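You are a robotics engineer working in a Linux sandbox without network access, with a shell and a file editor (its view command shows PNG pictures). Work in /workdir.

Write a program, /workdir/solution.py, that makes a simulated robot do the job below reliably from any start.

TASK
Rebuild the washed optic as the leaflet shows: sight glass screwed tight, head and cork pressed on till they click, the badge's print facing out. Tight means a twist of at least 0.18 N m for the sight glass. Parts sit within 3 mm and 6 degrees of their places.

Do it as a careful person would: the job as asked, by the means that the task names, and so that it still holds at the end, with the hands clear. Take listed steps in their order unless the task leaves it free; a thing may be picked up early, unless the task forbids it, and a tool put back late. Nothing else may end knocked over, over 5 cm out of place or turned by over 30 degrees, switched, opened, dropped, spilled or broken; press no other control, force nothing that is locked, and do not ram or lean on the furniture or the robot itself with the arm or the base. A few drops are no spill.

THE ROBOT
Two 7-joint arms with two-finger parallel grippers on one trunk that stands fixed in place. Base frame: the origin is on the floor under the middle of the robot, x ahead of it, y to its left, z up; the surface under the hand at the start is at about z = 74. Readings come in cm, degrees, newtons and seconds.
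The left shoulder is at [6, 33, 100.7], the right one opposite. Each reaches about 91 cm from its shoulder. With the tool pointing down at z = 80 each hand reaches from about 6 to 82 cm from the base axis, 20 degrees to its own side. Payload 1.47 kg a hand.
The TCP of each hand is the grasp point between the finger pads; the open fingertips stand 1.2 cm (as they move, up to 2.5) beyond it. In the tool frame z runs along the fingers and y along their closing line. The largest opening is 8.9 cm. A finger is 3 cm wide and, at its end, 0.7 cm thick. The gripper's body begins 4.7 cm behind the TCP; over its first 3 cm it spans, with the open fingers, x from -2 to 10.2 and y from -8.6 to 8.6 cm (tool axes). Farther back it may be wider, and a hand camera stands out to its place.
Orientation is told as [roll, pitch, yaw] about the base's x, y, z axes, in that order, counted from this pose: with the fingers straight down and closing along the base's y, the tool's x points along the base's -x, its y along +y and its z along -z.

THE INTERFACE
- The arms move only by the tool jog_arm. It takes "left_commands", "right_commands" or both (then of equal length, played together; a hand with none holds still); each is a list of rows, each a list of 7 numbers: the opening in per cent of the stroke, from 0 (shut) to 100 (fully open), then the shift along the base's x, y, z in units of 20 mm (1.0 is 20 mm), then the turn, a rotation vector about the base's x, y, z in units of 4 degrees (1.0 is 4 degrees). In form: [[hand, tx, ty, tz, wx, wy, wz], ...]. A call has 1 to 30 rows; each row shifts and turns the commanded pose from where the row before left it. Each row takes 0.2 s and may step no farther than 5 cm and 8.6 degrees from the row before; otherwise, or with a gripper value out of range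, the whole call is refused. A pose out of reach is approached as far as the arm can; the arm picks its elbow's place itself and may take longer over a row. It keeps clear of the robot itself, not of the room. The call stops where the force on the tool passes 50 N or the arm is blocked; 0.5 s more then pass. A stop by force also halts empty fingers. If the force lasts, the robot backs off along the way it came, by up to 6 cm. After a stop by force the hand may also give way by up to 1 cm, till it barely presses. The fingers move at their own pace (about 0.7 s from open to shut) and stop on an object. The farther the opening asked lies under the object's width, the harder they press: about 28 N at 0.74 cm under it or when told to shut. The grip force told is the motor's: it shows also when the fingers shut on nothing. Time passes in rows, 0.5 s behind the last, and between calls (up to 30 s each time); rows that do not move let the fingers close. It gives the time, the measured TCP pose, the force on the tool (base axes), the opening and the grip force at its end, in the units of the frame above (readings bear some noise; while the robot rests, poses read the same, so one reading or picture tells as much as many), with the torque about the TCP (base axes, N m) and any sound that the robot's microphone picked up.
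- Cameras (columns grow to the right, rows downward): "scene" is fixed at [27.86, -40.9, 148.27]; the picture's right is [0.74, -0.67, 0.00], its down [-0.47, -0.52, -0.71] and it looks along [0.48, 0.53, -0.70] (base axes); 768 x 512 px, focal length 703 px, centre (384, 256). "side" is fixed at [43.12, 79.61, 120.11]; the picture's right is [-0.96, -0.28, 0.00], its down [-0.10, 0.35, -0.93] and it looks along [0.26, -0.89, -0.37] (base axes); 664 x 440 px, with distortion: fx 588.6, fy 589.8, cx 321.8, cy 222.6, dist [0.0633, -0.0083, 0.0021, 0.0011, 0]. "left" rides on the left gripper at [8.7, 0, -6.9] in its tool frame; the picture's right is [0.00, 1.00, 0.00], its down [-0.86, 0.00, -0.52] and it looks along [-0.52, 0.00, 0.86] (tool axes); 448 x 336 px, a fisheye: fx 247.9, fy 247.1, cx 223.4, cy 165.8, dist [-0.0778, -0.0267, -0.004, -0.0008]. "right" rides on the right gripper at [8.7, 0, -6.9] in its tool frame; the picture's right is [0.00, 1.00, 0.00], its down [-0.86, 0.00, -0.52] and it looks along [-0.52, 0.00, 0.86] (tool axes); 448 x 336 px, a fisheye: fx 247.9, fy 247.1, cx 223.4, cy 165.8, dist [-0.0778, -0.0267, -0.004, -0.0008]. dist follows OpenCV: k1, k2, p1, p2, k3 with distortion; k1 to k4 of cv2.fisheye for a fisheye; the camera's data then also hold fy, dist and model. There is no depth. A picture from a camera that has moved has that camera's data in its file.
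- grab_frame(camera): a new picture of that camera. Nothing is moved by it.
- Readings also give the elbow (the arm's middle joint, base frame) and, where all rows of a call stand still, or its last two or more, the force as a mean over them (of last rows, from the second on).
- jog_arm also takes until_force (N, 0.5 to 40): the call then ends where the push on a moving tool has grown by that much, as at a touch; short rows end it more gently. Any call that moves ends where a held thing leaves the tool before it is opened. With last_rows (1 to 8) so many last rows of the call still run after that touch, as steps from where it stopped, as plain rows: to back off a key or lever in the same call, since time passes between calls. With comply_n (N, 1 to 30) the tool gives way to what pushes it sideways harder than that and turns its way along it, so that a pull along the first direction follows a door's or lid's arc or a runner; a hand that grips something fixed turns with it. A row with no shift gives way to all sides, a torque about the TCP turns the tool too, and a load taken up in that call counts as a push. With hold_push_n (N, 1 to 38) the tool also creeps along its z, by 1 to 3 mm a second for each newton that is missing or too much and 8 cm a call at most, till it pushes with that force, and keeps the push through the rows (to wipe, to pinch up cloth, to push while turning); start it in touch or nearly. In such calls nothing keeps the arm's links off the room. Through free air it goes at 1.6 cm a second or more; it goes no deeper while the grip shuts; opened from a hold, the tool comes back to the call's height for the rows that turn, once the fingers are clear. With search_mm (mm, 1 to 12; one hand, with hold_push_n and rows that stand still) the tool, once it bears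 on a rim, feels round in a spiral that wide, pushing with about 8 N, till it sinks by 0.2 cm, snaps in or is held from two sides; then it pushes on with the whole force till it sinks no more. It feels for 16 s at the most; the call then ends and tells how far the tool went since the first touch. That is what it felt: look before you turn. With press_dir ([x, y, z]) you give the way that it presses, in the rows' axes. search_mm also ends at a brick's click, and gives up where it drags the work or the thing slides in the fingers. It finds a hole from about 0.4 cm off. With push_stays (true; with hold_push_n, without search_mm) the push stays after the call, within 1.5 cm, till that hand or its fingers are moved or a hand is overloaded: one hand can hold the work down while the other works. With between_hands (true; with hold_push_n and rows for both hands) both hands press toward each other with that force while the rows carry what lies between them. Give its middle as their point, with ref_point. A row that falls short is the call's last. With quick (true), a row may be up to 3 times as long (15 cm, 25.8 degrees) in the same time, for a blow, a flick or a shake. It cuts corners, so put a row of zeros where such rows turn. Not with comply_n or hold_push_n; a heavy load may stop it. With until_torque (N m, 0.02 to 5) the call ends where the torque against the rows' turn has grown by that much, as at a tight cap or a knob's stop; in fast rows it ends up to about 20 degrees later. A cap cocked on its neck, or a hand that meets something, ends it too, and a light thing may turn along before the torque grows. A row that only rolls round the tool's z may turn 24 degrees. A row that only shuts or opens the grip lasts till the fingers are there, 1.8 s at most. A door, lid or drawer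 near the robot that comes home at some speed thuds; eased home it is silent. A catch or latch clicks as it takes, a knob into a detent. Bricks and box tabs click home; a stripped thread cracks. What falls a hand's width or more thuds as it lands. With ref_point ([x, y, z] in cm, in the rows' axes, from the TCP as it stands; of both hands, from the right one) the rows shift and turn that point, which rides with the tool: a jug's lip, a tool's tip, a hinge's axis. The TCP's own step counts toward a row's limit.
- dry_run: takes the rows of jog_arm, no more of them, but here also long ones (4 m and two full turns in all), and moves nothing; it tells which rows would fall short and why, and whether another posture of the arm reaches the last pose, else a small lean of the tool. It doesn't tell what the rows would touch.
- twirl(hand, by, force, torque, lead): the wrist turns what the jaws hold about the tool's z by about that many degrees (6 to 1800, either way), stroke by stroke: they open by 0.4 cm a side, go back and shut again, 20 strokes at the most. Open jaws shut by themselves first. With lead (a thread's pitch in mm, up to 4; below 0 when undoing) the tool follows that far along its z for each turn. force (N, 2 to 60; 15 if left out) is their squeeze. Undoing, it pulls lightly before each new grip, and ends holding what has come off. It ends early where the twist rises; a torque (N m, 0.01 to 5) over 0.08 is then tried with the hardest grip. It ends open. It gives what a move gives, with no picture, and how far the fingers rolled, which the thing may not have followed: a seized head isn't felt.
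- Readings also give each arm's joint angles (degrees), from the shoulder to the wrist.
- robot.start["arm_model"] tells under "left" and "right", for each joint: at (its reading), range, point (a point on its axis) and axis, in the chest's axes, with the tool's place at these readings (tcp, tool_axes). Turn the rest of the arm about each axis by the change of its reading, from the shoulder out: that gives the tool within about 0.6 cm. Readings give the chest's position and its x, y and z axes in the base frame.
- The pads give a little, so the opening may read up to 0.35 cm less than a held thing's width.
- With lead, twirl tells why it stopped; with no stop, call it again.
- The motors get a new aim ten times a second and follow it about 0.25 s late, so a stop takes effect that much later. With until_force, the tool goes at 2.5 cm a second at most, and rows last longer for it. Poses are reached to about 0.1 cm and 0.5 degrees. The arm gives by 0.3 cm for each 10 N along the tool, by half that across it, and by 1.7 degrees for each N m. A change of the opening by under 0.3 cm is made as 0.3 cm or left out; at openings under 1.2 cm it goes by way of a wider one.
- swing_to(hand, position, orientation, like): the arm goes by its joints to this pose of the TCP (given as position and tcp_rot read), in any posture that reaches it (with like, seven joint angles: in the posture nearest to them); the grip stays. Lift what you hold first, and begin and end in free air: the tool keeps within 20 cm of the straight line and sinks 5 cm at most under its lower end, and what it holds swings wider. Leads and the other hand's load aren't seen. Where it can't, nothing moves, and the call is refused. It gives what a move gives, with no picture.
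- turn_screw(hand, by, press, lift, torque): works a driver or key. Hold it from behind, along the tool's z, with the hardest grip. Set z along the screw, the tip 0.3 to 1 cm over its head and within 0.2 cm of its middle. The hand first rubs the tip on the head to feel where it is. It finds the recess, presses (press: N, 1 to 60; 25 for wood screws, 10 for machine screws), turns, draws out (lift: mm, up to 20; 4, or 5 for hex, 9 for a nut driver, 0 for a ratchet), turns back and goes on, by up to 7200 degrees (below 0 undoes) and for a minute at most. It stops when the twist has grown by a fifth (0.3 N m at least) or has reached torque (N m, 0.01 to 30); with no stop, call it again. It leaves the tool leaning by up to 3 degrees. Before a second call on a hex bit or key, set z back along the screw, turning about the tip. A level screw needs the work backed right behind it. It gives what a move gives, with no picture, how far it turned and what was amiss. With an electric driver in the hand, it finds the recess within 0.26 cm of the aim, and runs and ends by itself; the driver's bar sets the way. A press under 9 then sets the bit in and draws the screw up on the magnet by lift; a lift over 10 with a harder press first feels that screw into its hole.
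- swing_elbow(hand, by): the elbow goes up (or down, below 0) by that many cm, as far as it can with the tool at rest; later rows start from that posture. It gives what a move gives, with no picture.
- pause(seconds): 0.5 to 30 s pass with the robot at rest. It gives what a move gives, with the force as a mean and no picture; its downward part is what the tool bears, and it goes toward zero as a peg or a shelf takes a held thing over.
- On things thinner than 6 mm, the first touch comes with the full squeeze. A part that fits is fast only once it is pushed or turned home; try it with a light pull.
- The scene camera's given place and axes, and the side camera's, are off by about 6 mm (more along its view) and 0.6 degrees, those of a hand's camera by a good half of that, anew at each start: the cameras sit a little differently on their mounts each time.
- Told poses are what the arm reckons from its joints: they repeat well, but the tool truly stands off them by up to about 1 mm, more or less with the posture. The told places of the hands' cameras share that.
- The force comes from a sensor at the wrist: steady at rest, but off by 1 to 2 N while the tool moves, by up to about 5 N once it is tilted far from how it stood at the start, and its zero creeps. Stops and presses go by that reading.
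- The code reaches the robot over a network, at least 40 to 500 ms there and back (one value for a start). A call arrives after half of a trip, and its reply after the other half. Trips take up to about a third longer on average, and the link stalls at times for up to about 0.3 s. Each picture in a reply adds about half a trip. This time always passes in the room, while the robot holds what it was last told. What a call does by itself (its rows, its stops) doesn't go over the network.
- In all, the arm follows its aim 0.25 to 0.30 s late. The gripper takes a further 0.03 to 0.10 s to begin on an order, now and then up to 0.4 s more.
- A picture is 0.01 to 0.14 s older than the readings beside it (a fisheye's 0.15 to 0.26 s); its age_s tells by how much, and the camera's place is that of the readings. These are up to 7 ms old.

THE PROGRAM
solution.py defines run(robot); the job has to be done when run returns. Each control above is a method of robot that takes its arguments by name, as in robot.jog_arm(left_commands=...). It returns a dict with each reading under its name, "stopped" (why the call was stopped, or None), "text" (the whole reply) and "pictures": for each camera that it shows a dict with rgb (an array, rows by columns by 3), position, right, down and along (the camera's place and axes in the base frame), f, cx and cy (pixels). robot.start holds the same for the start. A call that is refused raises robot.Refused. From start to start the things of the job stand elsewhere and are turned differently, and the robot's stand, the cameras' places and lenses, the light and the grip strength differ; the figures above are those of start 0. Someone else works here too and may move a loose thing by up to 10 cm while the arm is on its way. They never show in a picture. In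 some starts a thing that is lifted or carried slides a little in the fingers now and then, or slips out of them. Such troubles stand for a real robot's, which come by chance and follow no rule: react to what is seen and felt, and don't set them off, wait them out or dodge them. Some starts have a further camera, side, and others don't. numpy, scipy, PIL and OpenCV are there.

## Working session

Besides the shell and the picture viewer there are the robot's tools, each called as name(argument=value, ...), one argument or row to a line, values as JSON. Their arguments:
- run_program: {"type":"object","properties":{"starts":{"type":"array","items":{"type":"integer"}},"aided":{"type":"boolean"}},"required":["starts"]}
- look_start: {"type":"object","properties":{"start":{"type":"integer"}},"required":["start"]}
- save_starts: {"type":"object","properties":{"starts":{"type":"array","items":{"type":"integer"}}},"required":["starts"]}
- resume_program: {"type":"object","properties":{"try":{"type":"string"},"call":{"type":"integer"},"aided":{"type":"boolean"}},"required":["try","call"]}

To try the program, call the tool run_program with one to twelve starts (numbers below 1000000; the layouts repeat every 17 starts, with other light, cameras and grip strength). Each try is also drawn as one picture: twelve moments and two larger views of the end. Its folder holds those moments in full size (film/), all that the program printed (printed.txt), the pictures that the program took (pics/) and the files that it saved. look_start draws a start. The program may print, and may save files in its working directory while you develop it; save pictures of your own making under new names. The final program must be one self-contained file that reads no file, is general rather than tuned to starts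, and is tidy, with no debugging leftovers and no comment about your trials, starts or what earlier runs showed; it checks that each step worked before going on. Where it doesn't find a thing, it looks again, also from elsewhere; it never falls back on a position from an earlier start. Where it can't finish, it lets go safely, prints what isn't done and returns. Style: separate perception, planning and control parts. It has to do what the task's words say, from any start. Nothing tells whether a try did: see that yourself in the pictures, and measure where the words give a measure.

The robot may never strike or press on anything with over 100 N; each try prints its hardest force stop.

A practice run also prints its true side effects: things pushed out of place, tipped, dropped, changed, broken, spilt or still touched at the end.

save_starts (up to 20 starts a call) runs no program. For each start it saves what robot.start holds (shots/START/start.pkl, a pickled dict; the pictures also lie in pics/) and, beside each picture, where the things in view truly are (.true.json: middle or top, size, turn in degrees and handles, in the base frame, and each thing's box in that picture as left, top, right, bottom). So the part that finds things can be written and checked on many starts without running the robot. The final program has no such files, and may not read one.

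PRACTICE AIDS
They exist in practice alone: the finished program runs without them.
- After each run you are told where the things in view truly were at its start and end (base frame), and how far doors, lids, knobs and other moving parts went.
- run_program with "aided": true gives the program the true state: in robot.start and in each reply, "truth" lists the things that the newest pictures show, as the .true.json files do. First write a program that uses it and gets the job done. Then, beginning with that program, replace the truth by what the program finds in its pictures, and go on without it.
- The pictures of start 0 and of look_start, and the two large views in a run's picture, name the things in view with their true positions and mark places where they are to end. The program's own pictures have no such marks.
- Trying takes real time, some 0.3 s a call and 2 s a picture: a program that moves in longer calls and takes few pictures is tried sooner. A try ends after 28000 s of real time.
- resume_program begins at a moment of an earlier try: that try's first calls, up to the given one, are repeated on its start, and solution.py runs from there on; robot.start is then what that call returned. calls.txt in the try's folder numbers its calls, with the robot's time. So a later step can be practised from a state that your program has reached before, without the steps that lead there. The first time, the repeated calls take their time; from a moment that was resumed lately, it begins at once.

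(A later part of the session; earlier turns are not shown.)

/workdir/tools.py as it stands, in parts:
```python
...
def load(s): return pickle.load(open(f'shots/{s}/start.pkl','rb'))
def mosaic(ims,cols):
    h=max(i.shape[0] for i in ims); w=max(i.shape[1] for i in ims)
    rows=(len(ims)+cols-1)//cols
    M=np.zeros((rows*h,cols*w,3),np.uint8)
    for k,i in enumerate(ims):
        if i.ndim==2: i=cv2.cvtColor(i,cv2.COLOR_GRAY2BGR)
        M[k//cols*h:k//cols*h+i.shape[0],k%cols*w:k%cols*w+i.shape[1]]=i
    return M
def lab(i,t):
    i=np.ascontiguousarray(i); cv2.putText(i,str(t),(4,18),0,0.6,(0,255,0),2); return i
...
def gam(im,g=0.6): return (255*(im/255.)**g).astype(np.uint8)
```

View /workdir/v/a.png

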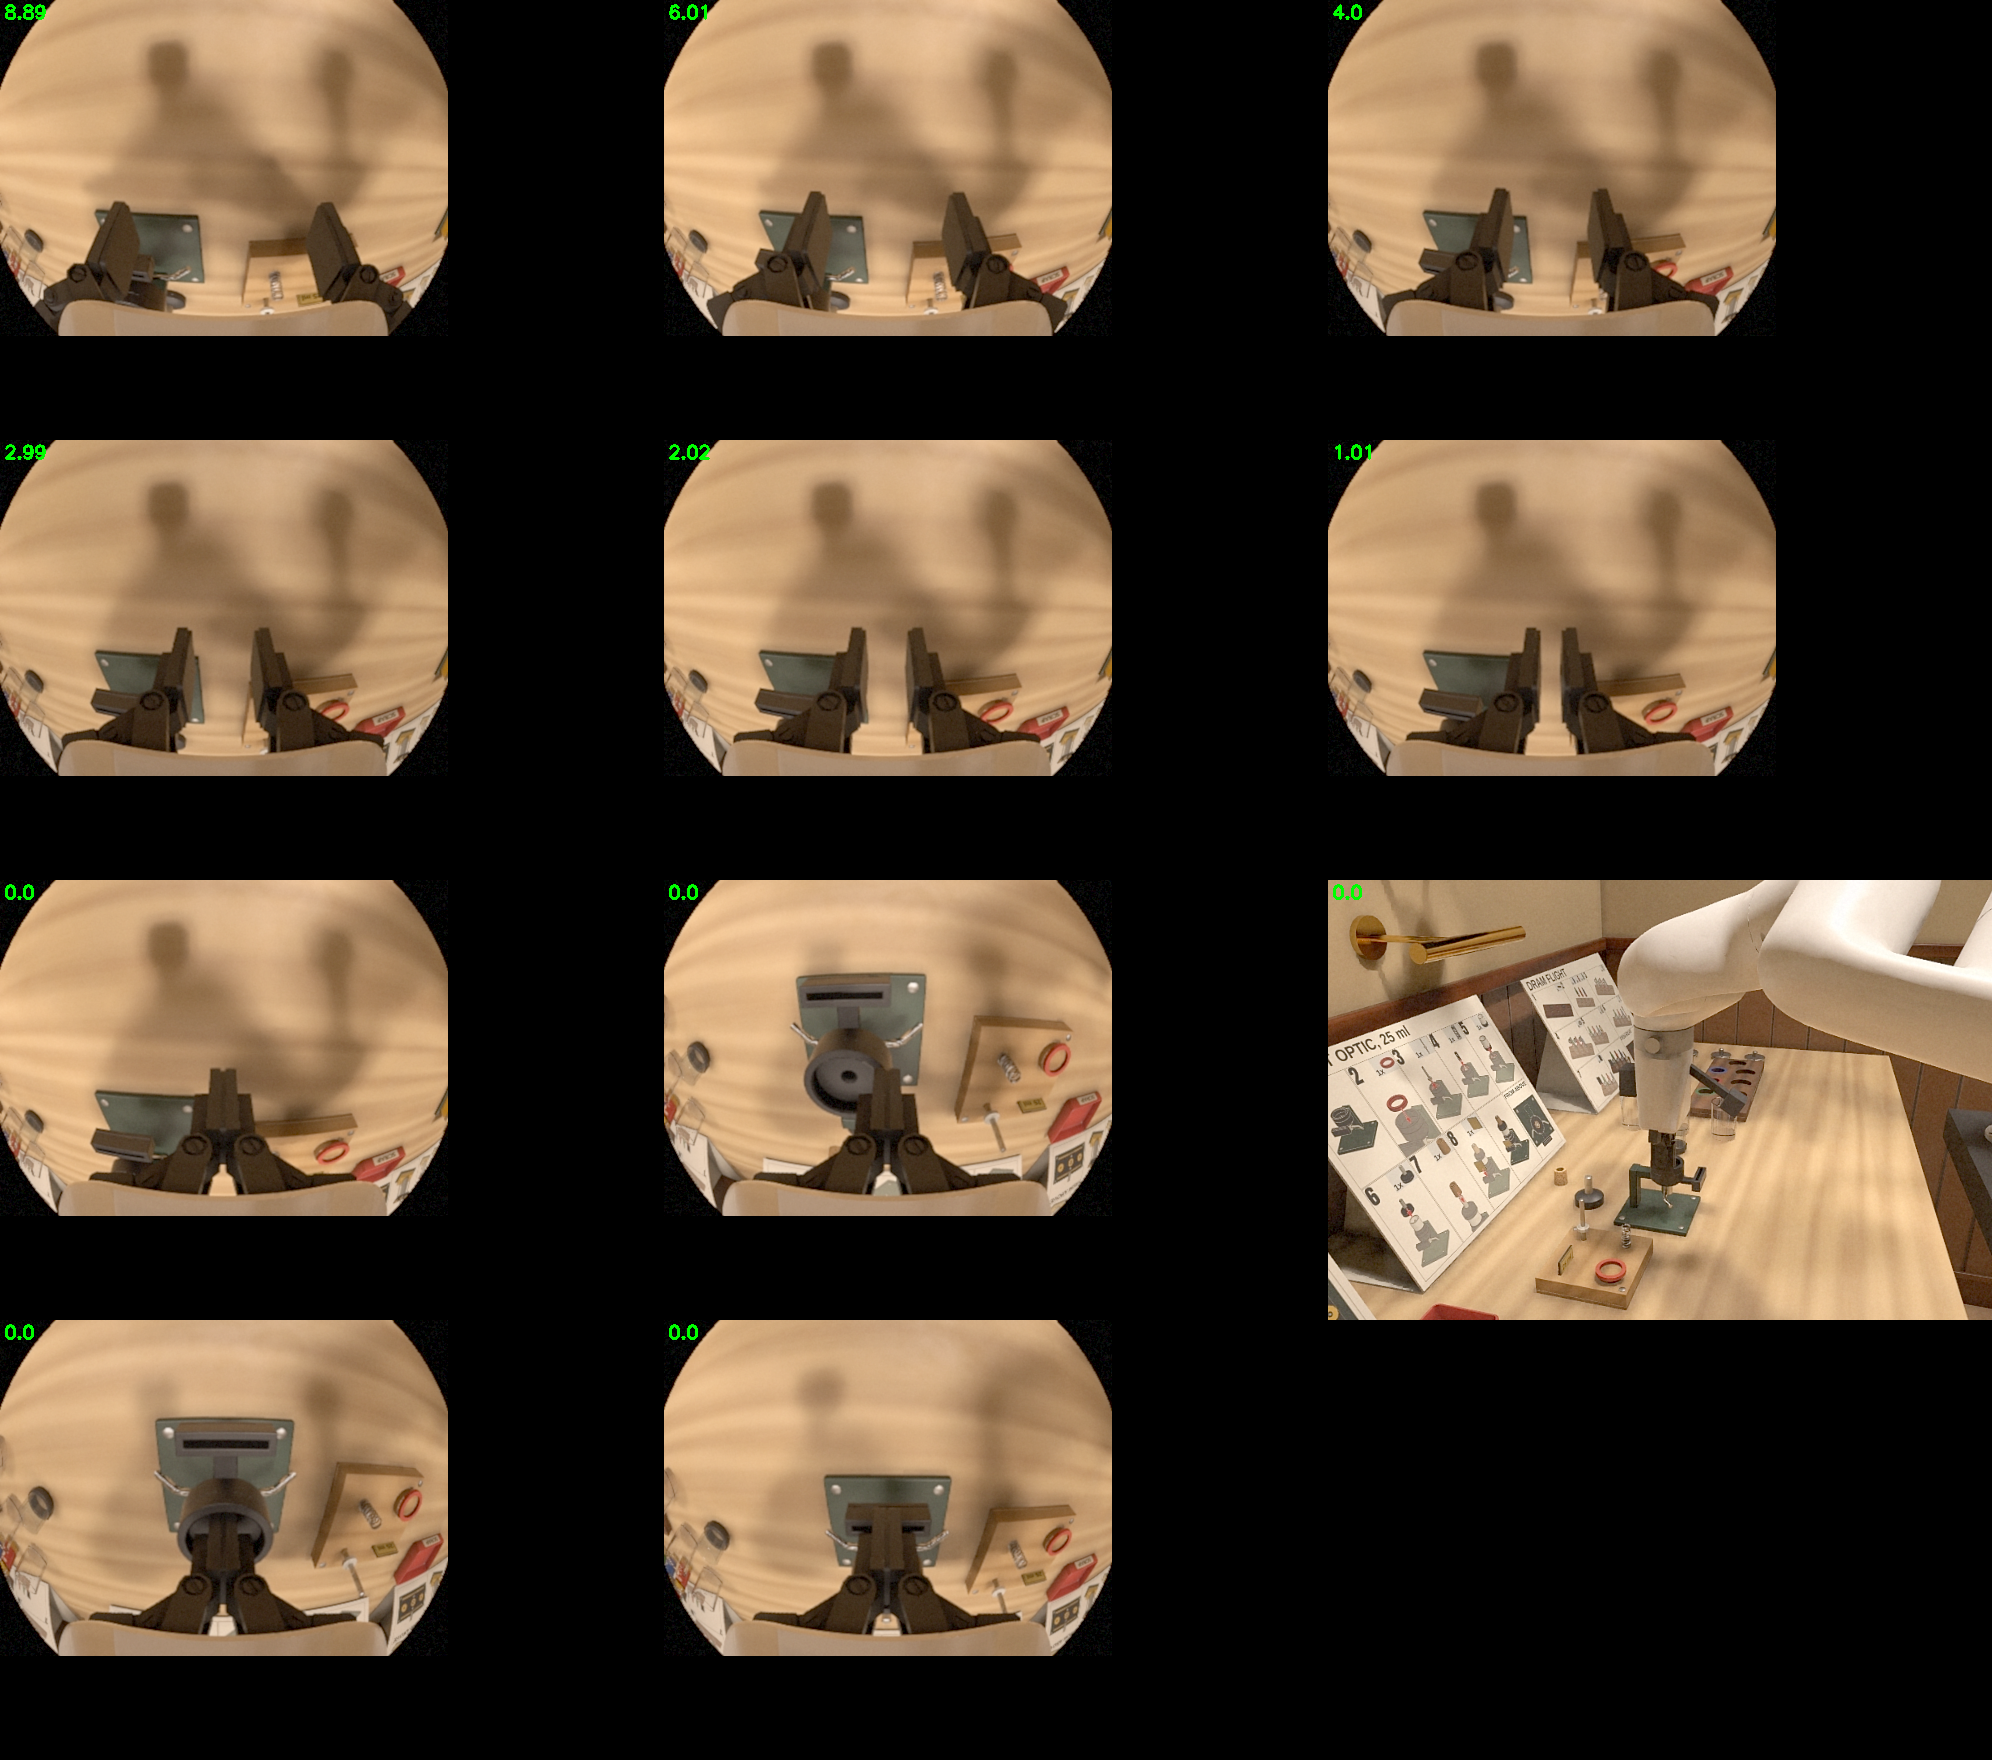

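```bash
cd /workdir; cat > exlib.py <<'E'
import numpy as np, pickle, cv2
from scipy.spatial.transform import Rotation as Rot
np.set_printoptions(precision=2,suppress=True)
R0=np.diag([-1.,1,-1])
def rpy(r): return Rot.from_euler('xyz',r,degrees=True).as_matrix()@R0
def ori(yaw=0,lean=0,leandir=None):
    a=np.radians(yaw if leandir is None else leandir)
    return Rot.from_rotvec(np.radians(lean)*np.array([np.sin(a),-np.cos(a),0])).as_matrix()@Rot.from_euler('z',yaw,degrees=True).as_matrix()@R0
class A:
    def __init__(s,robot,side,g=None):
        s.r=robot;s.side=side;s.g=None;s.upd(robot.start);s.g=min(100,s.w/8.9*100) if g is None else g/8.9*100;s.n=0;s.sync()
    def sync(s): s.cp=s.p.copy();s.cR=s.R.copy()
    def upd(s,d):
        s.d=d;s.p=np.array(d[s.side+'_position']);s.R=rpy(d[s.side+'_tcp_rot']);s.w=d[s.side+'_width'];s.f=np.array(d[s.side+'_force'])
    def rows(s,p,R,g,step,astep=7):
        dp=np.array(p,float)-s.cp;dr=Rot.from_matrix(R@s.cR.T).as_rotvec(degrees=True)
        n=int(max(1,np.ceil(np.linalg.norm(dp)/step),np.ceil(np.linalg.norm(dr)/astep)))
        return [[g,*(dp/n/2),*(dr/n/4)] for _ in range(n)]
    def jog(s,rows,**k):
        d=s.r.jog_arm(**{s.side+'_commands':[[float(v) for v in r] for r in rows]},**k);s.upd(d)
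        p0=s.cp.copy()
        for r in rows:
            s.cp=s.cp+2*np.array(r[1:4]);s.cR=Rot.from_rotvec(np.array(r[4:])*4,degrees=True).as_matrix()@s.cR
        if d['stopped'] or 'hold_push_n' in k or 'comply_n' in k:
            u=s.cp-p0
            if 'until_force' in k and np.linalg.norm(u)>0 and 'comply_n' not in k: u/=np.linalg.norm(u);s.cp=p0+u*((s.p-p0)@u)
            else: s.sync()
        return d
    def go(s,p,R=None,g=None,step=3,q=False,**k):
        if R is None:R=s.cR
        if g is not None:s.g=g/8.9*100
        rows=s.rows(p,R,s.g,step)
        for i in range(0,len(rows),30):
            d=s.jog(rows[i:i+30],**k)
            if d['stopped']:break
        if not q or d['stopped'] or np.linalg.norm(s.p-p)>.3:s.say('go',np.round(p,2))
        return d
    def say(s,*a):
        d=s.d;ex=[l for l in d['text'].split('\n') if not l.startswith(('left','right','chest','time','truth'))]
        ex=[l[:28] if 'changed by as much' in l else l for l in ex]
        print(*a,'->',s.p,d[s.side+'_tcp_rot'],'F',s.f,'w',s.w,'gf',d[s.side+'_grasp_force'],ex or '')
    def grip(s,w,n=1):
        s.g=min(100,w/8.9*100);d=s.jog([[s.g,0,0,0,0,0,0]]*n);s.say('grip',w);return d
    def snap(s,cam=None,tag=''):
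        cam=cam or s.side
        d=s.r.grab_frame(camera=cam)
        rec=dict(pic=d['pictures'][cam],p=s.p,R=s.R,w=s.w,truth=d.get('truth'),j=s.d[s.side+'_joint angles'])
        pickle.dump(rec,open(f'{s.side[0]}{s.n:03d}_{cam}{tag}.pkl','wb'));s.n+=1;s.t=d
        return d
    def tr(s,name):
        try: t=thing(s.t,name);print('   TRUE',name,t['centre'],t['tilt'],t['foot_top_z'],t['size'],t['yaw']);return np.array(t['centre'])
        except Exception: print('   no truth',name)
def thing(d,name):
    t=d['truth']
    if isinstance(t,dict):t=t['things']
    return [x for x in t if x['name']==name][0]
E
cat > ex.py <<'E'
def run(robot):
    L=A(robot,'left');C=np.array([61.5,8.0])
    L.go([63.5,26.2,90],ori(0),g=4.6,q=1);L.go([63.5,26.2,82],q=1);L.snap()
    L.go([63.5,26.2,77.18+2.44],step=1)
    L.grip(3.7);L.grip(3.4);L.snap();L.tr('sealing ring')
    L.go([63.5,26.2,88],q=1);L.snap();L.tr('sealing ring')
    L.go([*C,88],q=1);L.go([*C,85.6]);L.snap();L.tr('sealing ring')
    L.go([*C,84.6],step=.1,until_force=3);L.snap();L.tr('sealing ring')
    L.grip(4.2);L.go([*C,87],q=1);L.snap();L.tr('sealing ring')
    # spindle
    L.go([*C,90],g=2.5,q=1);L.go([69.5,20,90],q=1);L.go([69.5,20,86],q=1);L.snap()
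    L.go([69.5,20,82.6],step=1);L.grip(0);L.snap();L.tr('valve spindle')
    L.go([69.5,20,86],step=.5);L.go([69.5,20,92],q=1);L.snap();L.tr('valve spindle')
    L.go([*C,92],q=1);L.go([*C,90.2]);L.snap();L.tr('valve spindle')
    L.go([*C,85.5],step=.2,until_force=3);L.snap();L.tr('valve spindle')
    L.grip(2.);L.go([*C,92],q=1);L.snap();L.tr('valve spindle')
    L.go([63.7,20,92],g=2.5,q=1);L.go([63.7,20,83],q=1);L.snap()
    L.go([63.7,20,80.0],step=1);L.grip(1.3);L.grip(1.0);L.snap();L.tr('coil spring')
    L.go([63.7,20,83],step=.5);L.go([63.7,20,92],q=1);L.snap();L.tr('coil spring')
E
cat exlib.py ex.py > solution.py
cat > show.py <<'E'
import sys,os
from tools import *
R=sys.argv[1] if os.path.isdir(sys.argv[1]) else sorted(glob.glob('runs/*'))[-1]
x0,y0,x1,y1,k,cols=[float(a) for a in sys.argv[2].split(',')]
fs=sorted(glob.glob(R+'/[lr]0*.pkl'))
if len(sys.argv)>3: fs=[fs[int(i)] for i in sys.argv[3].split(',')]
ims=[lab(gam(cv2.resize(pickle.load(open(f,'rb'))['pic']['rgb'][int(y0):int(y1),int(x0):int(x1),::-1],None,fx=k,fy=k,interpolation=cv2.INTER_CUBIC),.7),os.path.basename(f)[:4]) for f in fs]
cv2.imwrite('v/a.png',mosaic(ims,int(cols)))
E
```

```text
(no output)
```

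run_program(
  starts=[0],
  aided=true,
)

```text
start 0: the program ran to its end; ended at 46 s after 45 calls; force stops 0; side effects: measure spring is still touched; picture: runs/004_start0/film.png
truly, at the start (base frame, cm): sealing ring middle [63.5, 26.2, 77.2], turned 91.0 degrees; valve spindle middle [69.5, 20.0, 78.3], turned 90.0 degrees; coil spring middle [63.7, 20.0, 77.7], turned 90.0 degrees; measure badge middle [69.5, 25.6, 76.2], turned -90.0 degrees; sight glass middle [65.2, -12.3, 76.1], turned -94.0 degrees; optic head middle [73.6, 8.0, 76.2], turned -17.0 degrees; cork sleeve middle [80.1, 3.7, 75.2], turned 122.0 degrees; thumb nut middle [62.0, 55.0, 91.2], turned -90.0 degrees; tasting glass middle [58.0, -20.5, 77.5], turned 90.0 degrees; top cover middle [62.0, 60.0, 90.5], turned -90.0 degrees
truly, at the end (base frame, cm): sealing ring middle [63.5, 26.1, 77.2], turned 91.0 degrees; valve spindle middle [61.5, 8.0, 82.1], turned 82.0 degrees; coil spring middle [63.7, 19.9, 89.7], turned 90.0 degrees; measure badge middle [69.5, 25.6, 76.2], turned -90.0 degrees; sight glass middle [65.2, -12.3, 76.1], turned -94.0 degrees; optic head middle [73.6, 8.0, 76.2], turned -17.0 degrees; cork sleeve middle [80.1, 3.7, 75.2], turned 122.0 degrees; scrap tray middle [76.5, 41.0, 75.3], turned -90.0 degrees; leaflet middle [94.4, 11.4, 87.3], turned -89.0 degrees; thumb nut middle [62.0, 55.0, 91.2], turned -90.0 degrees; top cover middle [62.0, 60.0, 90.5], turned -90.0 degrees; steel barrel middle [62.0, 60.0, 83.7], turned -90.0 degrees; piston middle [62.0, 60.0, 87.6], turned -90.0 degrees; tasting glass middle [58.0, -20.5, 77.5], turned 90.0 degrees; valve cage middle [62.0, 60.0, 78.7], turned -90.0 degrees; tasting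 glass middle [66.8, -20.5, 77.5], turned 90.0 degrees
go [63.5  26.2  79.62] -> [63.57 26.08 79.61] [0.0, 0.0, 0.1] F [ 0.2 -0.2  0.1] w 4.57 gf 0.1 
grip 3.7 -> [63.54 26.13 79.61] [0.0, 0.0, 0.1] F [ 0.3 -0.2  0.3] w 3.67 gf 0.0 
grip 3.4 -> [63.54 26.13 79.61] [0.0, 0.0, 0.1] F [ 0.2 -0.2  0.4] w 3.46 gf 0.6 
   TRUE sealing ring [63.5, 26.1, 77.3] 0 [77.0, 77.5] [3.6, 3.6, 0.5] 91.0
   TRUE sealing ring [63.5, 26.1, 77.2] 0 [77.0, 77.5] [3.6, 3.6, 0.5] 91.0
go [61.5  8.  85.6] -> [61.54  7.95 85.65] [-0.1, 0.0, 0.1] F [0.  0.2 0.3] w 3.35 gf 0.1 
   TRUE sealing ring [63.5, 26.1, 77.2] 0 [77.0, 77.5] [3.6, 3.6, 0.5] 91.0
go [61.5  8.  84.6] -> [61.54  7.96 84.99] [0.0, 0.0, 0.1] F [0.4 0.1 0.2] w 3.35 gf 0.0 ['stopped in row 8 (left hand)']
   TRUE sealing ring [63.5, 26.1, 77.2] 0 [77.0, 77.5] [3.6, 3.6, 0.5] 91.0
grip 4.2 -> [61.54  7.96 84.99] [0.0, 0.0, 0.1] F [ 0.4  0.3 -0.1] w 4.18 gf 0.0 
   TRUE sealing ring [63.5, 26.1, 77.2] 0 [77.0, 77.5] [3.6, 3.6, 0.5] 91.0
go [69.5 20.  82.6] -> [69.56 20.01 82.58] [0.0, 0.0, 0.1] F [0.4 0.  0. ] w 2.48 gf 0.1 
grip 0 -> [69.49 19.96 82.57] [0.0, 0.0, 0.1] F [0.3 0.4 0.1] w 0.61 gf 27.0 
   TRUE valve spindle [69.5, 20.0, 78.4] 0 [74.5, 82.2] [1.6, 1.6, 7.6] 90.0
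go [69.5 20.  86. ] -> [69.57 19.95 86.06] [0.0, 0.0, 0.1] F [ 0.2  0.2 -0.1] w 0.61 gf 26.9 
   TRUE valve spindle [69.5, 19.9, 87.8] 0 [84.0, 91.6] [1.6, 1.6, 7.6] 90.0
go [61.5  8.  90.2] -> [61.54  7.91 90.2 ] [-0.1, 0.0, 0.1] F [0.2 0.5 0. ] w 0.61 gf 27.0 
   TRUE valve spindle [61.5, 7.9, 86.0] 0 [82.2, 89.8] [1.6, 1.6, 7.6] 90.0
go [61.5  8.  85.5] -> [61.53  7.98 89.22] [0.0, 0.1, 0.1] F [-0.2  0.3 -0.1] w 0.61 gf 26.9 ['stopped in row 7 (left hand)']
   TRUE valve spindle [61.5, 7.9, 85.1] 0 [81.3, 88.9] [1.6, 1.6, 7.6] 90.0
grip 2.0 -> [61.54  7.95 89.27] [0.0, 0.0, 0.1] F [0.3 0.1 0.1] w 2.02 gf 0.0 
   TRUE valve spindle [61.5, 8.0, 82.1] 0 [78.3, 85.9] [1.6, 1.6, 7.6] 82.0
go [63.7 20.  80. ] -> [63.7 19.9 80.1] [-0.1, 0.0, 0.1] F [0.1 0.2 0. ] w 2.48 gf 0.0 
grip 1.3 -> [63.78 19.99 80.11] [-0.1, 0.0, 0.1] F [ 0.1 -0.1  0.1] w 1.3 gf 0.0 
grip 1.0 -> [63.78 19.99 80.11] [-0.1, 0.0, 0.1] F [0.2 0.  0. ] w 1.19 gf 15.6 
   TRUE coil spring [63.7, 20.0, 77.7] 0 [76.2, 79.2] [1.2, 1.2, 3.0] 90.0
go [63.7 20.  83. ] -> [63.74 20.   83.12] [-0.1, 0.0, 0.1] F [ 0.  -0.3  0. ] w 1.19 gf 16.3 
   TRUE coil spring [63.7, 19.9, 89.7] 0 [88.2, 91.2] [1.2, 1.2, 3.0] 90.0
```

```bash
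cd /workdir; R=$(ls -d runs/* | tail -1); head -22 $R/printed.txt; python show.py x 154,80,294,280,2,5
```

```text
go [63.5  26.2  79.62] -> [63.57 26.08 79.61] [0.0, 0.0, 0.1] F [ 0.2 -0.2  0.1] w 4.57 gf 0.1 
grip 3.7 -> [63.54 26.13 79.61] [0.0, 0.0, 0.1] F [ 0.3 -0.2  0.3] w 3.67 gf 0.0 
grip 3.4 -> [63.54 26.13 79.61] [0.0, 0.0, 0.1] F [ 0.2 -0.2  0.4] w 3.46 gf 0.6 
   TRUE sealing ring [63.5, 26.1, 77.3] 0 [77.0, 77.5] [3.6, 3.6, 0.5] 91.0
   TRUE sealing ring [63.5, 26.1, 77.2] 0 [77.0, 77.5] [3.6, 3.6, 0.5] 91.0
go [61.5  8.  85.6] -> [61.54  7.95 85.65] [-0.1, 0.0, 0.1] F [0.  0.2 0.3] w 3.35 gf 0.1 
   TRUE sealing ring [63.5, 26.1, 77.2] 0 [77.0, 77.5] [3.6, 3.6, 0.5] 91.0
go [61.5  8.  84.6] -> [61.54  7.96 84.99] [0.0, 0.0, 0.1] F [0.4 0.1 0.2] w 3.35 gf 0.0 ['stopped in row 8 (left hand)']
   TRUE sealing ring [63.5, 26.1, 77.2] 0 [77.0, 77.5] [3.6, 3.6, 0.5] 91.0
grip 4.2 -> [61.54  7.96 84.99] [0.0, 0.0, 0.1] F [ 0.4  0.3 -0.1] w 4.18 gf 0.0 
   TRUE sealing ring [63.5, 26.1, 77.2] 0 [77.0, 77.5] [3.6, 3.6, 0.5] 91.0
go [69.5 20.  82.6] -> [69.56 20.01 82.58] [0.0, 0.0, 0.1] F [0.4 0.  0. ] w 2.48 gf 0.1 
grip 0 -> [69.49 19.96 82.57] [0.0, 0.0, 0.1] F [0.3 0.4 0.1] w 0.61 gf 27.0 
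   TRUE valve spindle [69.5, 20.0, 78.4] 0 [74.5, 82.2] [1.6, 1.6, 7.6] 90.0
go [69.5 20.  86. ] -> [69.57 19.95 86.06] [0.0, 0.0, 0.1] F [ 0.2  0.2 -0.1] w 0.61 gf 26.9 
   TRUE valve spindle [69.5, 19.9, 87.8] 0 [84.0, 91.6] [1.6, 1.6, 7.6] 90.0
go [61.5  8.  90.2] -> [61.54  7.91 90.2 ] [-0.1, 0.0, 0.1] F [0.2 0.5 0. ] w 0.61 gf 27.0 
   TRUE valve spindle [61.5, 7.9, 86.0] 0 [82.2, 89.8] [1.6, 1.6, 7.6] 90.0
go [61.5  8.  85.5] -> [61.53  7.98 89.22] [0.0, 0.1, 0.1] F [-0.2  0.3 -0.1] w 0.61 gf 26.9 ['stopped in row 7 (left hand)']
   TRUE valve spindle [61.5, 7.9, 85.1] 0 [81.3, 88.9] [1.6, 1.6, 7.6] 90.0
grip 2.0 -> [61.54  7.95 89.27] [0.0, 0.0, 0.1] F [0.3 0.1 0.1] w 2.02 gf 0.0 
   TRUE valve spindle [61.5, 8.0, 82.1] 0 [78.3, 85.9] [1.6, 1.6, 7.6] 82.0
```

View /workdir/v/a.png

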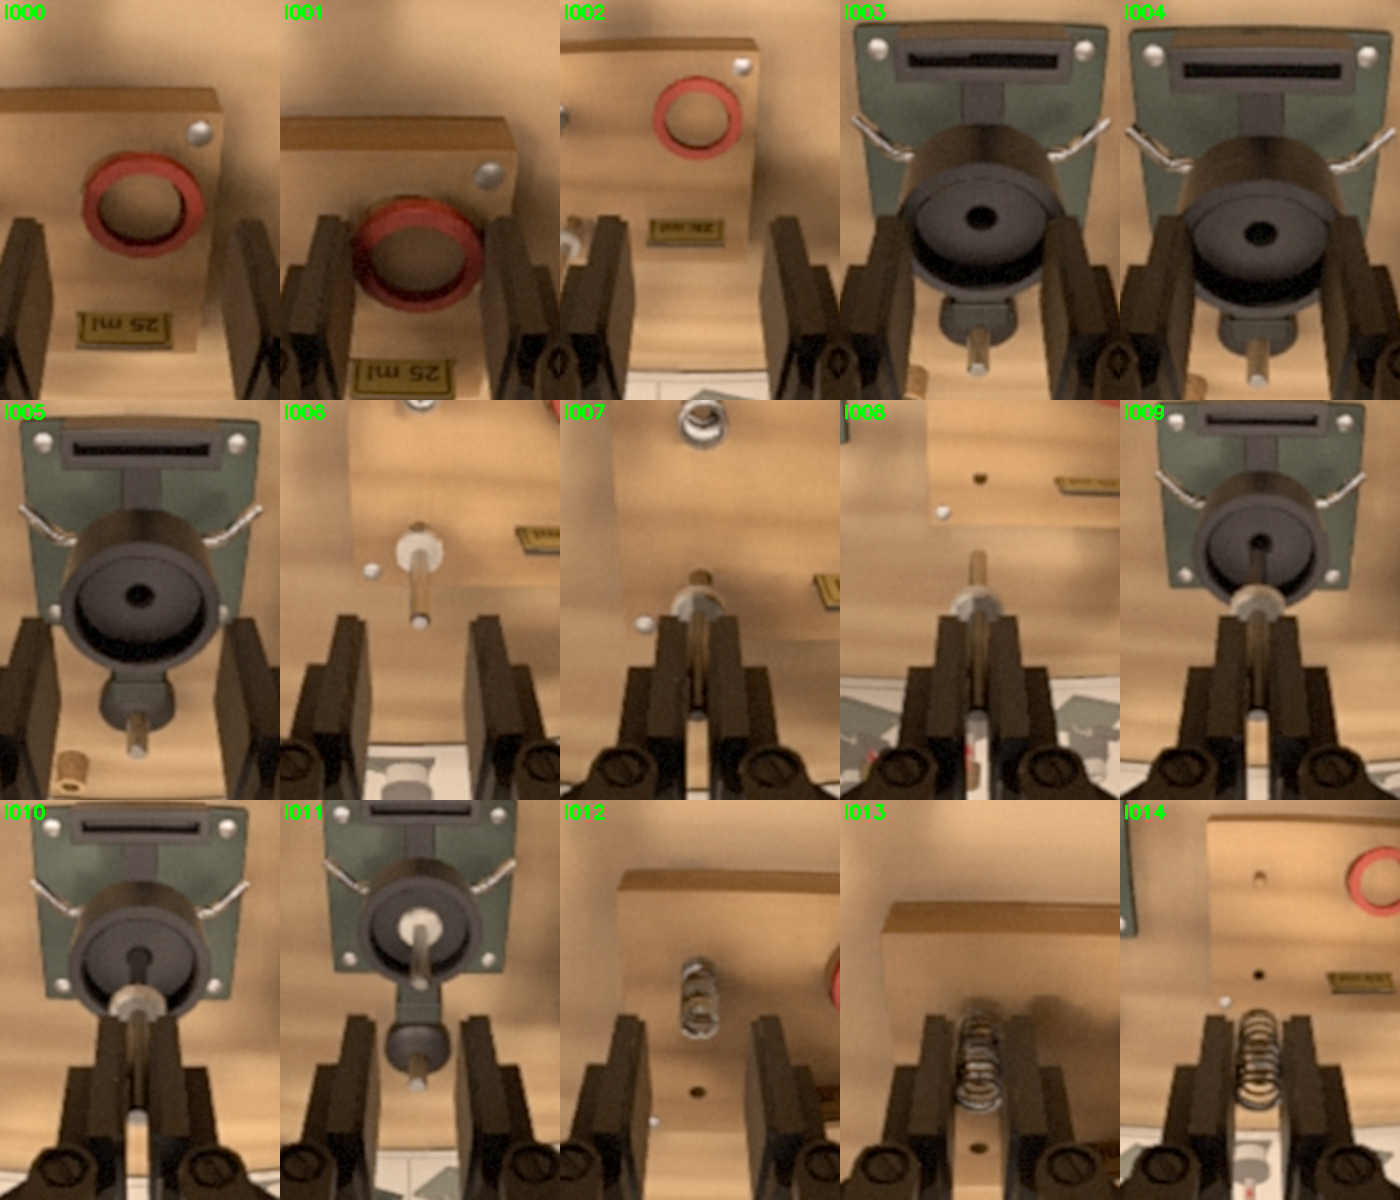

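```bash
cd /workdir; cat > ex.py <<'E'
def run(robot):
    L=A(robot,'left');C=np.array([61.5,8.0])
    P=np.array([63.5,26.2])
    L.go([*P,90],ori(0),g=4.6,q=1)
    for z,w in [(77.2,3.3),(77.2,3.1),(77.2,2.8),(77.1,3.3),(77.0,3.3),(77.1,2.0)]:
        L.go([*P,81],q=1,g=4.6)
        L.go([*P,z+2.44],step=1,q=1)
        print('z',z,L.p[2]-2.44);L.grip(w)
        L.go([*P,z+2.44+1],step=.3);L.snap();t=L.tr('sealing ring')
        L.go([*P,z+2.44+.05],step=.3,q=1);L.go(L.cp,g=4.6,q=1);P=t[:2]
    L.go([*P,90],q=1)
E
cat exlib.py ex.py > solution.py
```

```text
(no output)
```

run_program(
  starts=[0],
  aided=true,
)

```text
start 0: the program ran to its end; ended at 51 s after 44 calls; force stops 0; side effects: none; picture: runs/005_start0/film.png
truly, at the start (base frame, cm): sealing ring middle [63.5, 26.2, 77.2], turned 91.0 degrees; valve spindle middle [69.5, 20.0, 78.3], turned 90.0 degrees; coil spring middle [63.7, 20.0, 77.7], turned 90.0 degrees; measure badge middle [69.5, 25.6, 76.2], turned -90.0 degrees; sight glass middle [65.2, -12.3, 76.1], turned -94.0 degrees; optic head middle [73.6, 8.0, 76.2], turned -17.0 degrees; cork sleeve middle [80.1, 3.7, 75.2], turned 122.0 degrees; thumb nut middle [62.0, 55.0, 91.2], turned -90.0 degrees; tasting glass middle [58.0, -20.5, 77.5], turned 90.0 degrees; top cover middle [62.0, 60.0, 90.5], turned -90.0 degrees
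truly, at the end (base frame, cm): sealing ring middle [63.6, 25.8, 77.2], turned 89.0 degrees; valve spindle middle [69.5, 20.0, 78.3], turned 90.0 degrees; coil spring middle [63.7, 20.0, 77.7], turned 90.0 degrees; measure badge middle [69.5, 25.6, 76.2], turned -90.0 degrees; sight glass middle [65.2, -12.3, 76.1], turned -94.0 degrees; optic head middle [73.6, 8.0, 76.2], turned -17.0 degrees; cork sleeve middle [80.1, 3.7, 75.2], turned 122.0 degrees; scrap tray middle [76.5, 41.0, 75.3], turned -90.0 degrees; thumb nut middle [62.0, 55.0, 91.2], turned -90.0 degrees; leaflet middle [94.4, 11.4, 87.3], turned -89.0 degrees; top cover middle [62.0, 60.0, 90.5], turned -90.0 degrees; steel barrel middle [62.0, 60.0, 83.7], turned -90.0 degrees; piston middle [62.0, 60.0, 87.6], turned -90.0 degrees; thumb nut middle [62.0, 65.0, 91.2], turned -90.0 degrees; tasting glass middle [58.0, -20.5, 77.5], turned 90.0 degrees
z 77.2 77.28
grip 3.3 -> [63.59 26.15 79.7 ] [0.0, -0.1, 0.1] F [ 0.2  0.2 -0.3] w 3.31 gf 0.7 
go [63.5  26.2  80.64] -> [63.56 26.15 80.66] [0.0, -0.1, 0.1] F [ 0.2  0.5 -0.2] w 3.28 gf 0.1 
   TRUE sealing ring [63.5, 26.1, 77.2] 0 [77.0, 77.5] [3.6, 3.6, 0.5] 91.0
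z 77.2 77.18
grip 3.1 -> [63.56 26.05 79.66] [0.0, 0.0, 0.1] F [0.2 0.2 0.4] w 3.13 gf 0.8 
go [63.5  26.1  80.64] -> [63.54 26.04 80.64] [0.0, 0.0, 0.1] F [-0.2  0.1 -0.1] w 3.1 gf 0.1 
   TRUE sealing ring [63.5, 26.0, 77.2] 0 [77.0, 77.5] [3.6, 3.6, 0.5] 91.0
z 77.2 77.24000000000001
grip 2.8 -> [63.57 25.98 79.7 ] [0.0, 0.0, 0.1] F [-0.1  0.2  0.6] w 2.84 gf 1.0 
go [63.5  26.   80.64] -> [63.57 26.   80.67] [0.0, 0.0, 0.1] F [ 0.4  0.3 -0.3] w 2.81 gf 0.8 
   TRUE sealing ring [63.5, 26.0, 78.2] 1 [77.9, 78.4] [3.6, 3.6, 0.5] 91.0
z 77.1 77.11
grip 3.3 -> [63.51 25.94 79.55] [0.1, 0.0, 0.1] F [0.3 0.3 0.2] w 3.31 gf 0.2 
go [63.5  26.   80.54] -> [63.56 25.97 80.59] [0.1, 0.0, 0.1] F [ 0.2 -0.4  0.1] w 3.31 gf 0.0 
   TRUE sealing ring [63.5, 25.9, 77.2] 0 [77.0, 77.5] [3.6, 3.6, 0.5] 89.0
go [63.5  26.   79.59] -> [63.61 25.95 79.92] [0.0, 0.0, 0.0] F [-2.8  1.3  6.8] w 3.38 gf 1.2 
go [63.5  26.   79.59] -> [63.61 25.94 79.95] [0.0, 0.1, 0.0] F [ 0.4  0.2 -0.1] w 4.61 gf 0.0 
z 77.0 77.0
grip 3.3 -> [63.53 25.82 79.46] [0.0, 0.1, 0.0] F [0.6 0.3 0.4] w 3.35 gf 0.7 
go [63.5  25.9  80.44] -> [63.57 25.88 80.4 ] [0.0, 0.1, 0.0] F [ 0.5  0.2 -0.1] w 3.31 gf 0.0 
   TRUE sealing ring [63.6, 25.9, 77.2] 0 [77.0, 77.5] [3.6, 3.6, 0.5] 89.0
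go [63.5  25.9  79.49] -> [63.62 25.83 79.91] [0.2, 0.0, 0.1] F [-3.   1.4  7.2] w 3.35 gf 1.3 
go [63.5  25.9  79.49] -> [63.61 25.82 79.93] [0.3, 0.1, 0.1] F [-0.1  0.1  0. ] w 4.64 gf 0.1 
z 77.1 77.10000000000001
grip 2.0 -> [63.65 25.82 79.59] [0.0, -0.3, 0.1] F [-0.1  0.5  2.7] w 2.02 gf 4.4 
go [63.6  25.9  80.54] -> [63.65 25.92 80.54] [0.1, -0.3, 0.1] F [0.1 0.3 0.1] w 2.02 gf 3.8 
   TRUE sealing ring [63.6, 25.9, 78.2] 0 [77.9, 78.4] [3.6, 3.6, 0.5] 89.0
```

```bash
cd /workdir; python show.py x 164,150,284,270,3,3
```

```text
(no output)
```

View /workdir/v/a.png

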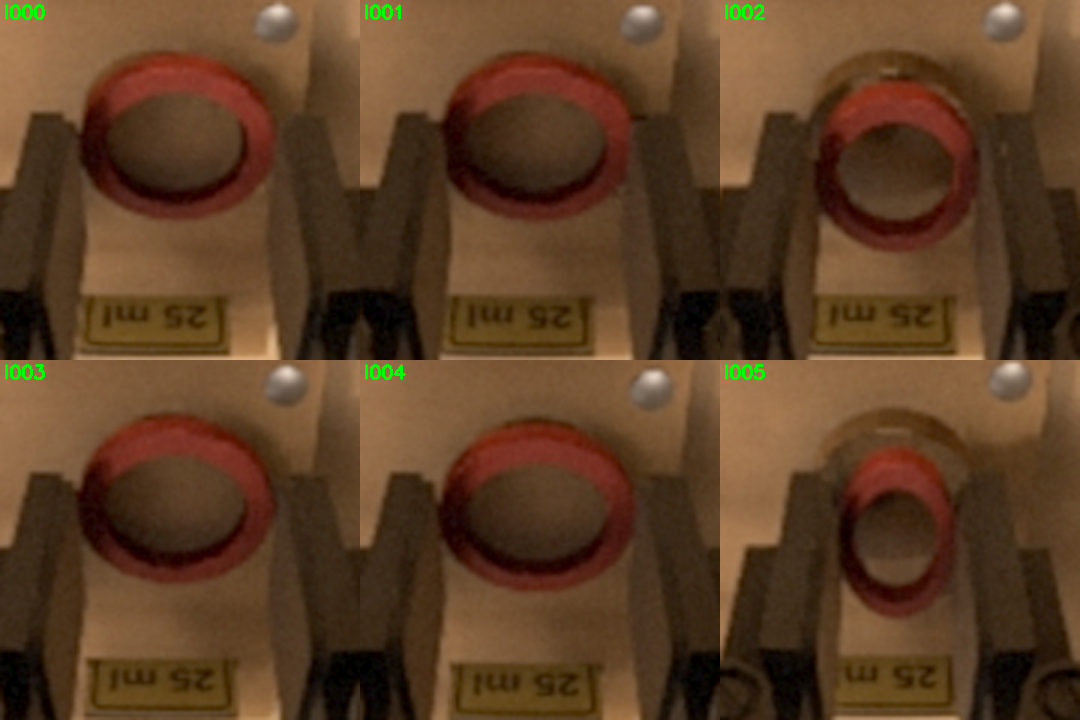

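```bash
cd /workdir; cat > ex.py <<'E'
def run(robot):
    L=A(robot,'left');sp=np.array(thing(robot.start,'coil spring')['centre'])[:2];C=sp+[-2.2,-12]
    P=np.array(thing(robot.start,'sealing ring')['centre'])[:2]
    key=round(robot.start['left_position'][0],0)
    z,w,off={38:(77.2,2.6,[0,0]),42:(77.2,2.6,[.2,0]),36:(77.1,2.0,[0,0]),49:(77.2,2.6,[0,.2])}[key]
    print(z,w,off,C)
    L.go([*P,90],ori(0),g=4.6,q=1);L.go([*P,81],q=1)
    L.go([*P,z+2.44],step=1,q=1)
    L.grip(w)
    L.go([*P,88],q=1);L.go([*(C+off),88],q=1);L.go([*(C+off),85.8],q=1);L.snap();L.tr('sealing ring')
    L.go([*(C+off),84.6],step=.1,until_force=2.5);L.snap();L.tr('sealing ring')
    L.grip(3.2);L.snap();L.tr('sealing ring')
    L.grip(4.2);L.snap();L.tr('sealing ring')
    L.go([*C,88],q=1);L.snap();L.tr('sealing ring')
E
cat exlib.py ex.py > solution.py
cat > show.py <<'E'
import sys,os
from tools import *
Rs=sorted(glob.glob('runs/*'))[-int(sys.argv[1]):] if sys.argv[1].isdigit() else sorted(glob.glob(sys.argv[1]))
x0,y0,x1,y1,k,cols=[float(a) for a in sys.argv[2].split(',')]
ims=[]
for R in Rs:
  fs=sorted(glob.glob(R+'/[lr]0*.pkl'))
  if len(sys.argv)>3: fs=[fs[int(i)] for i in sys.argv[3].split(',')]
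  ims+=[lab(gam(cv2.resize(pickle.load(open(f,'rb'))['pic']['rgb'][int(y0):int(y1),int(x0):int(x1),::-1],None,fx=k,fy=k,interpolation=cv2.INTER_CUBIC),.7),os.path.basename(f)[:4]) for f in fs]
cv2.imwrite('v/a.png',mosaic(ims,int(cols)))
E
```

```text
(no output)
```

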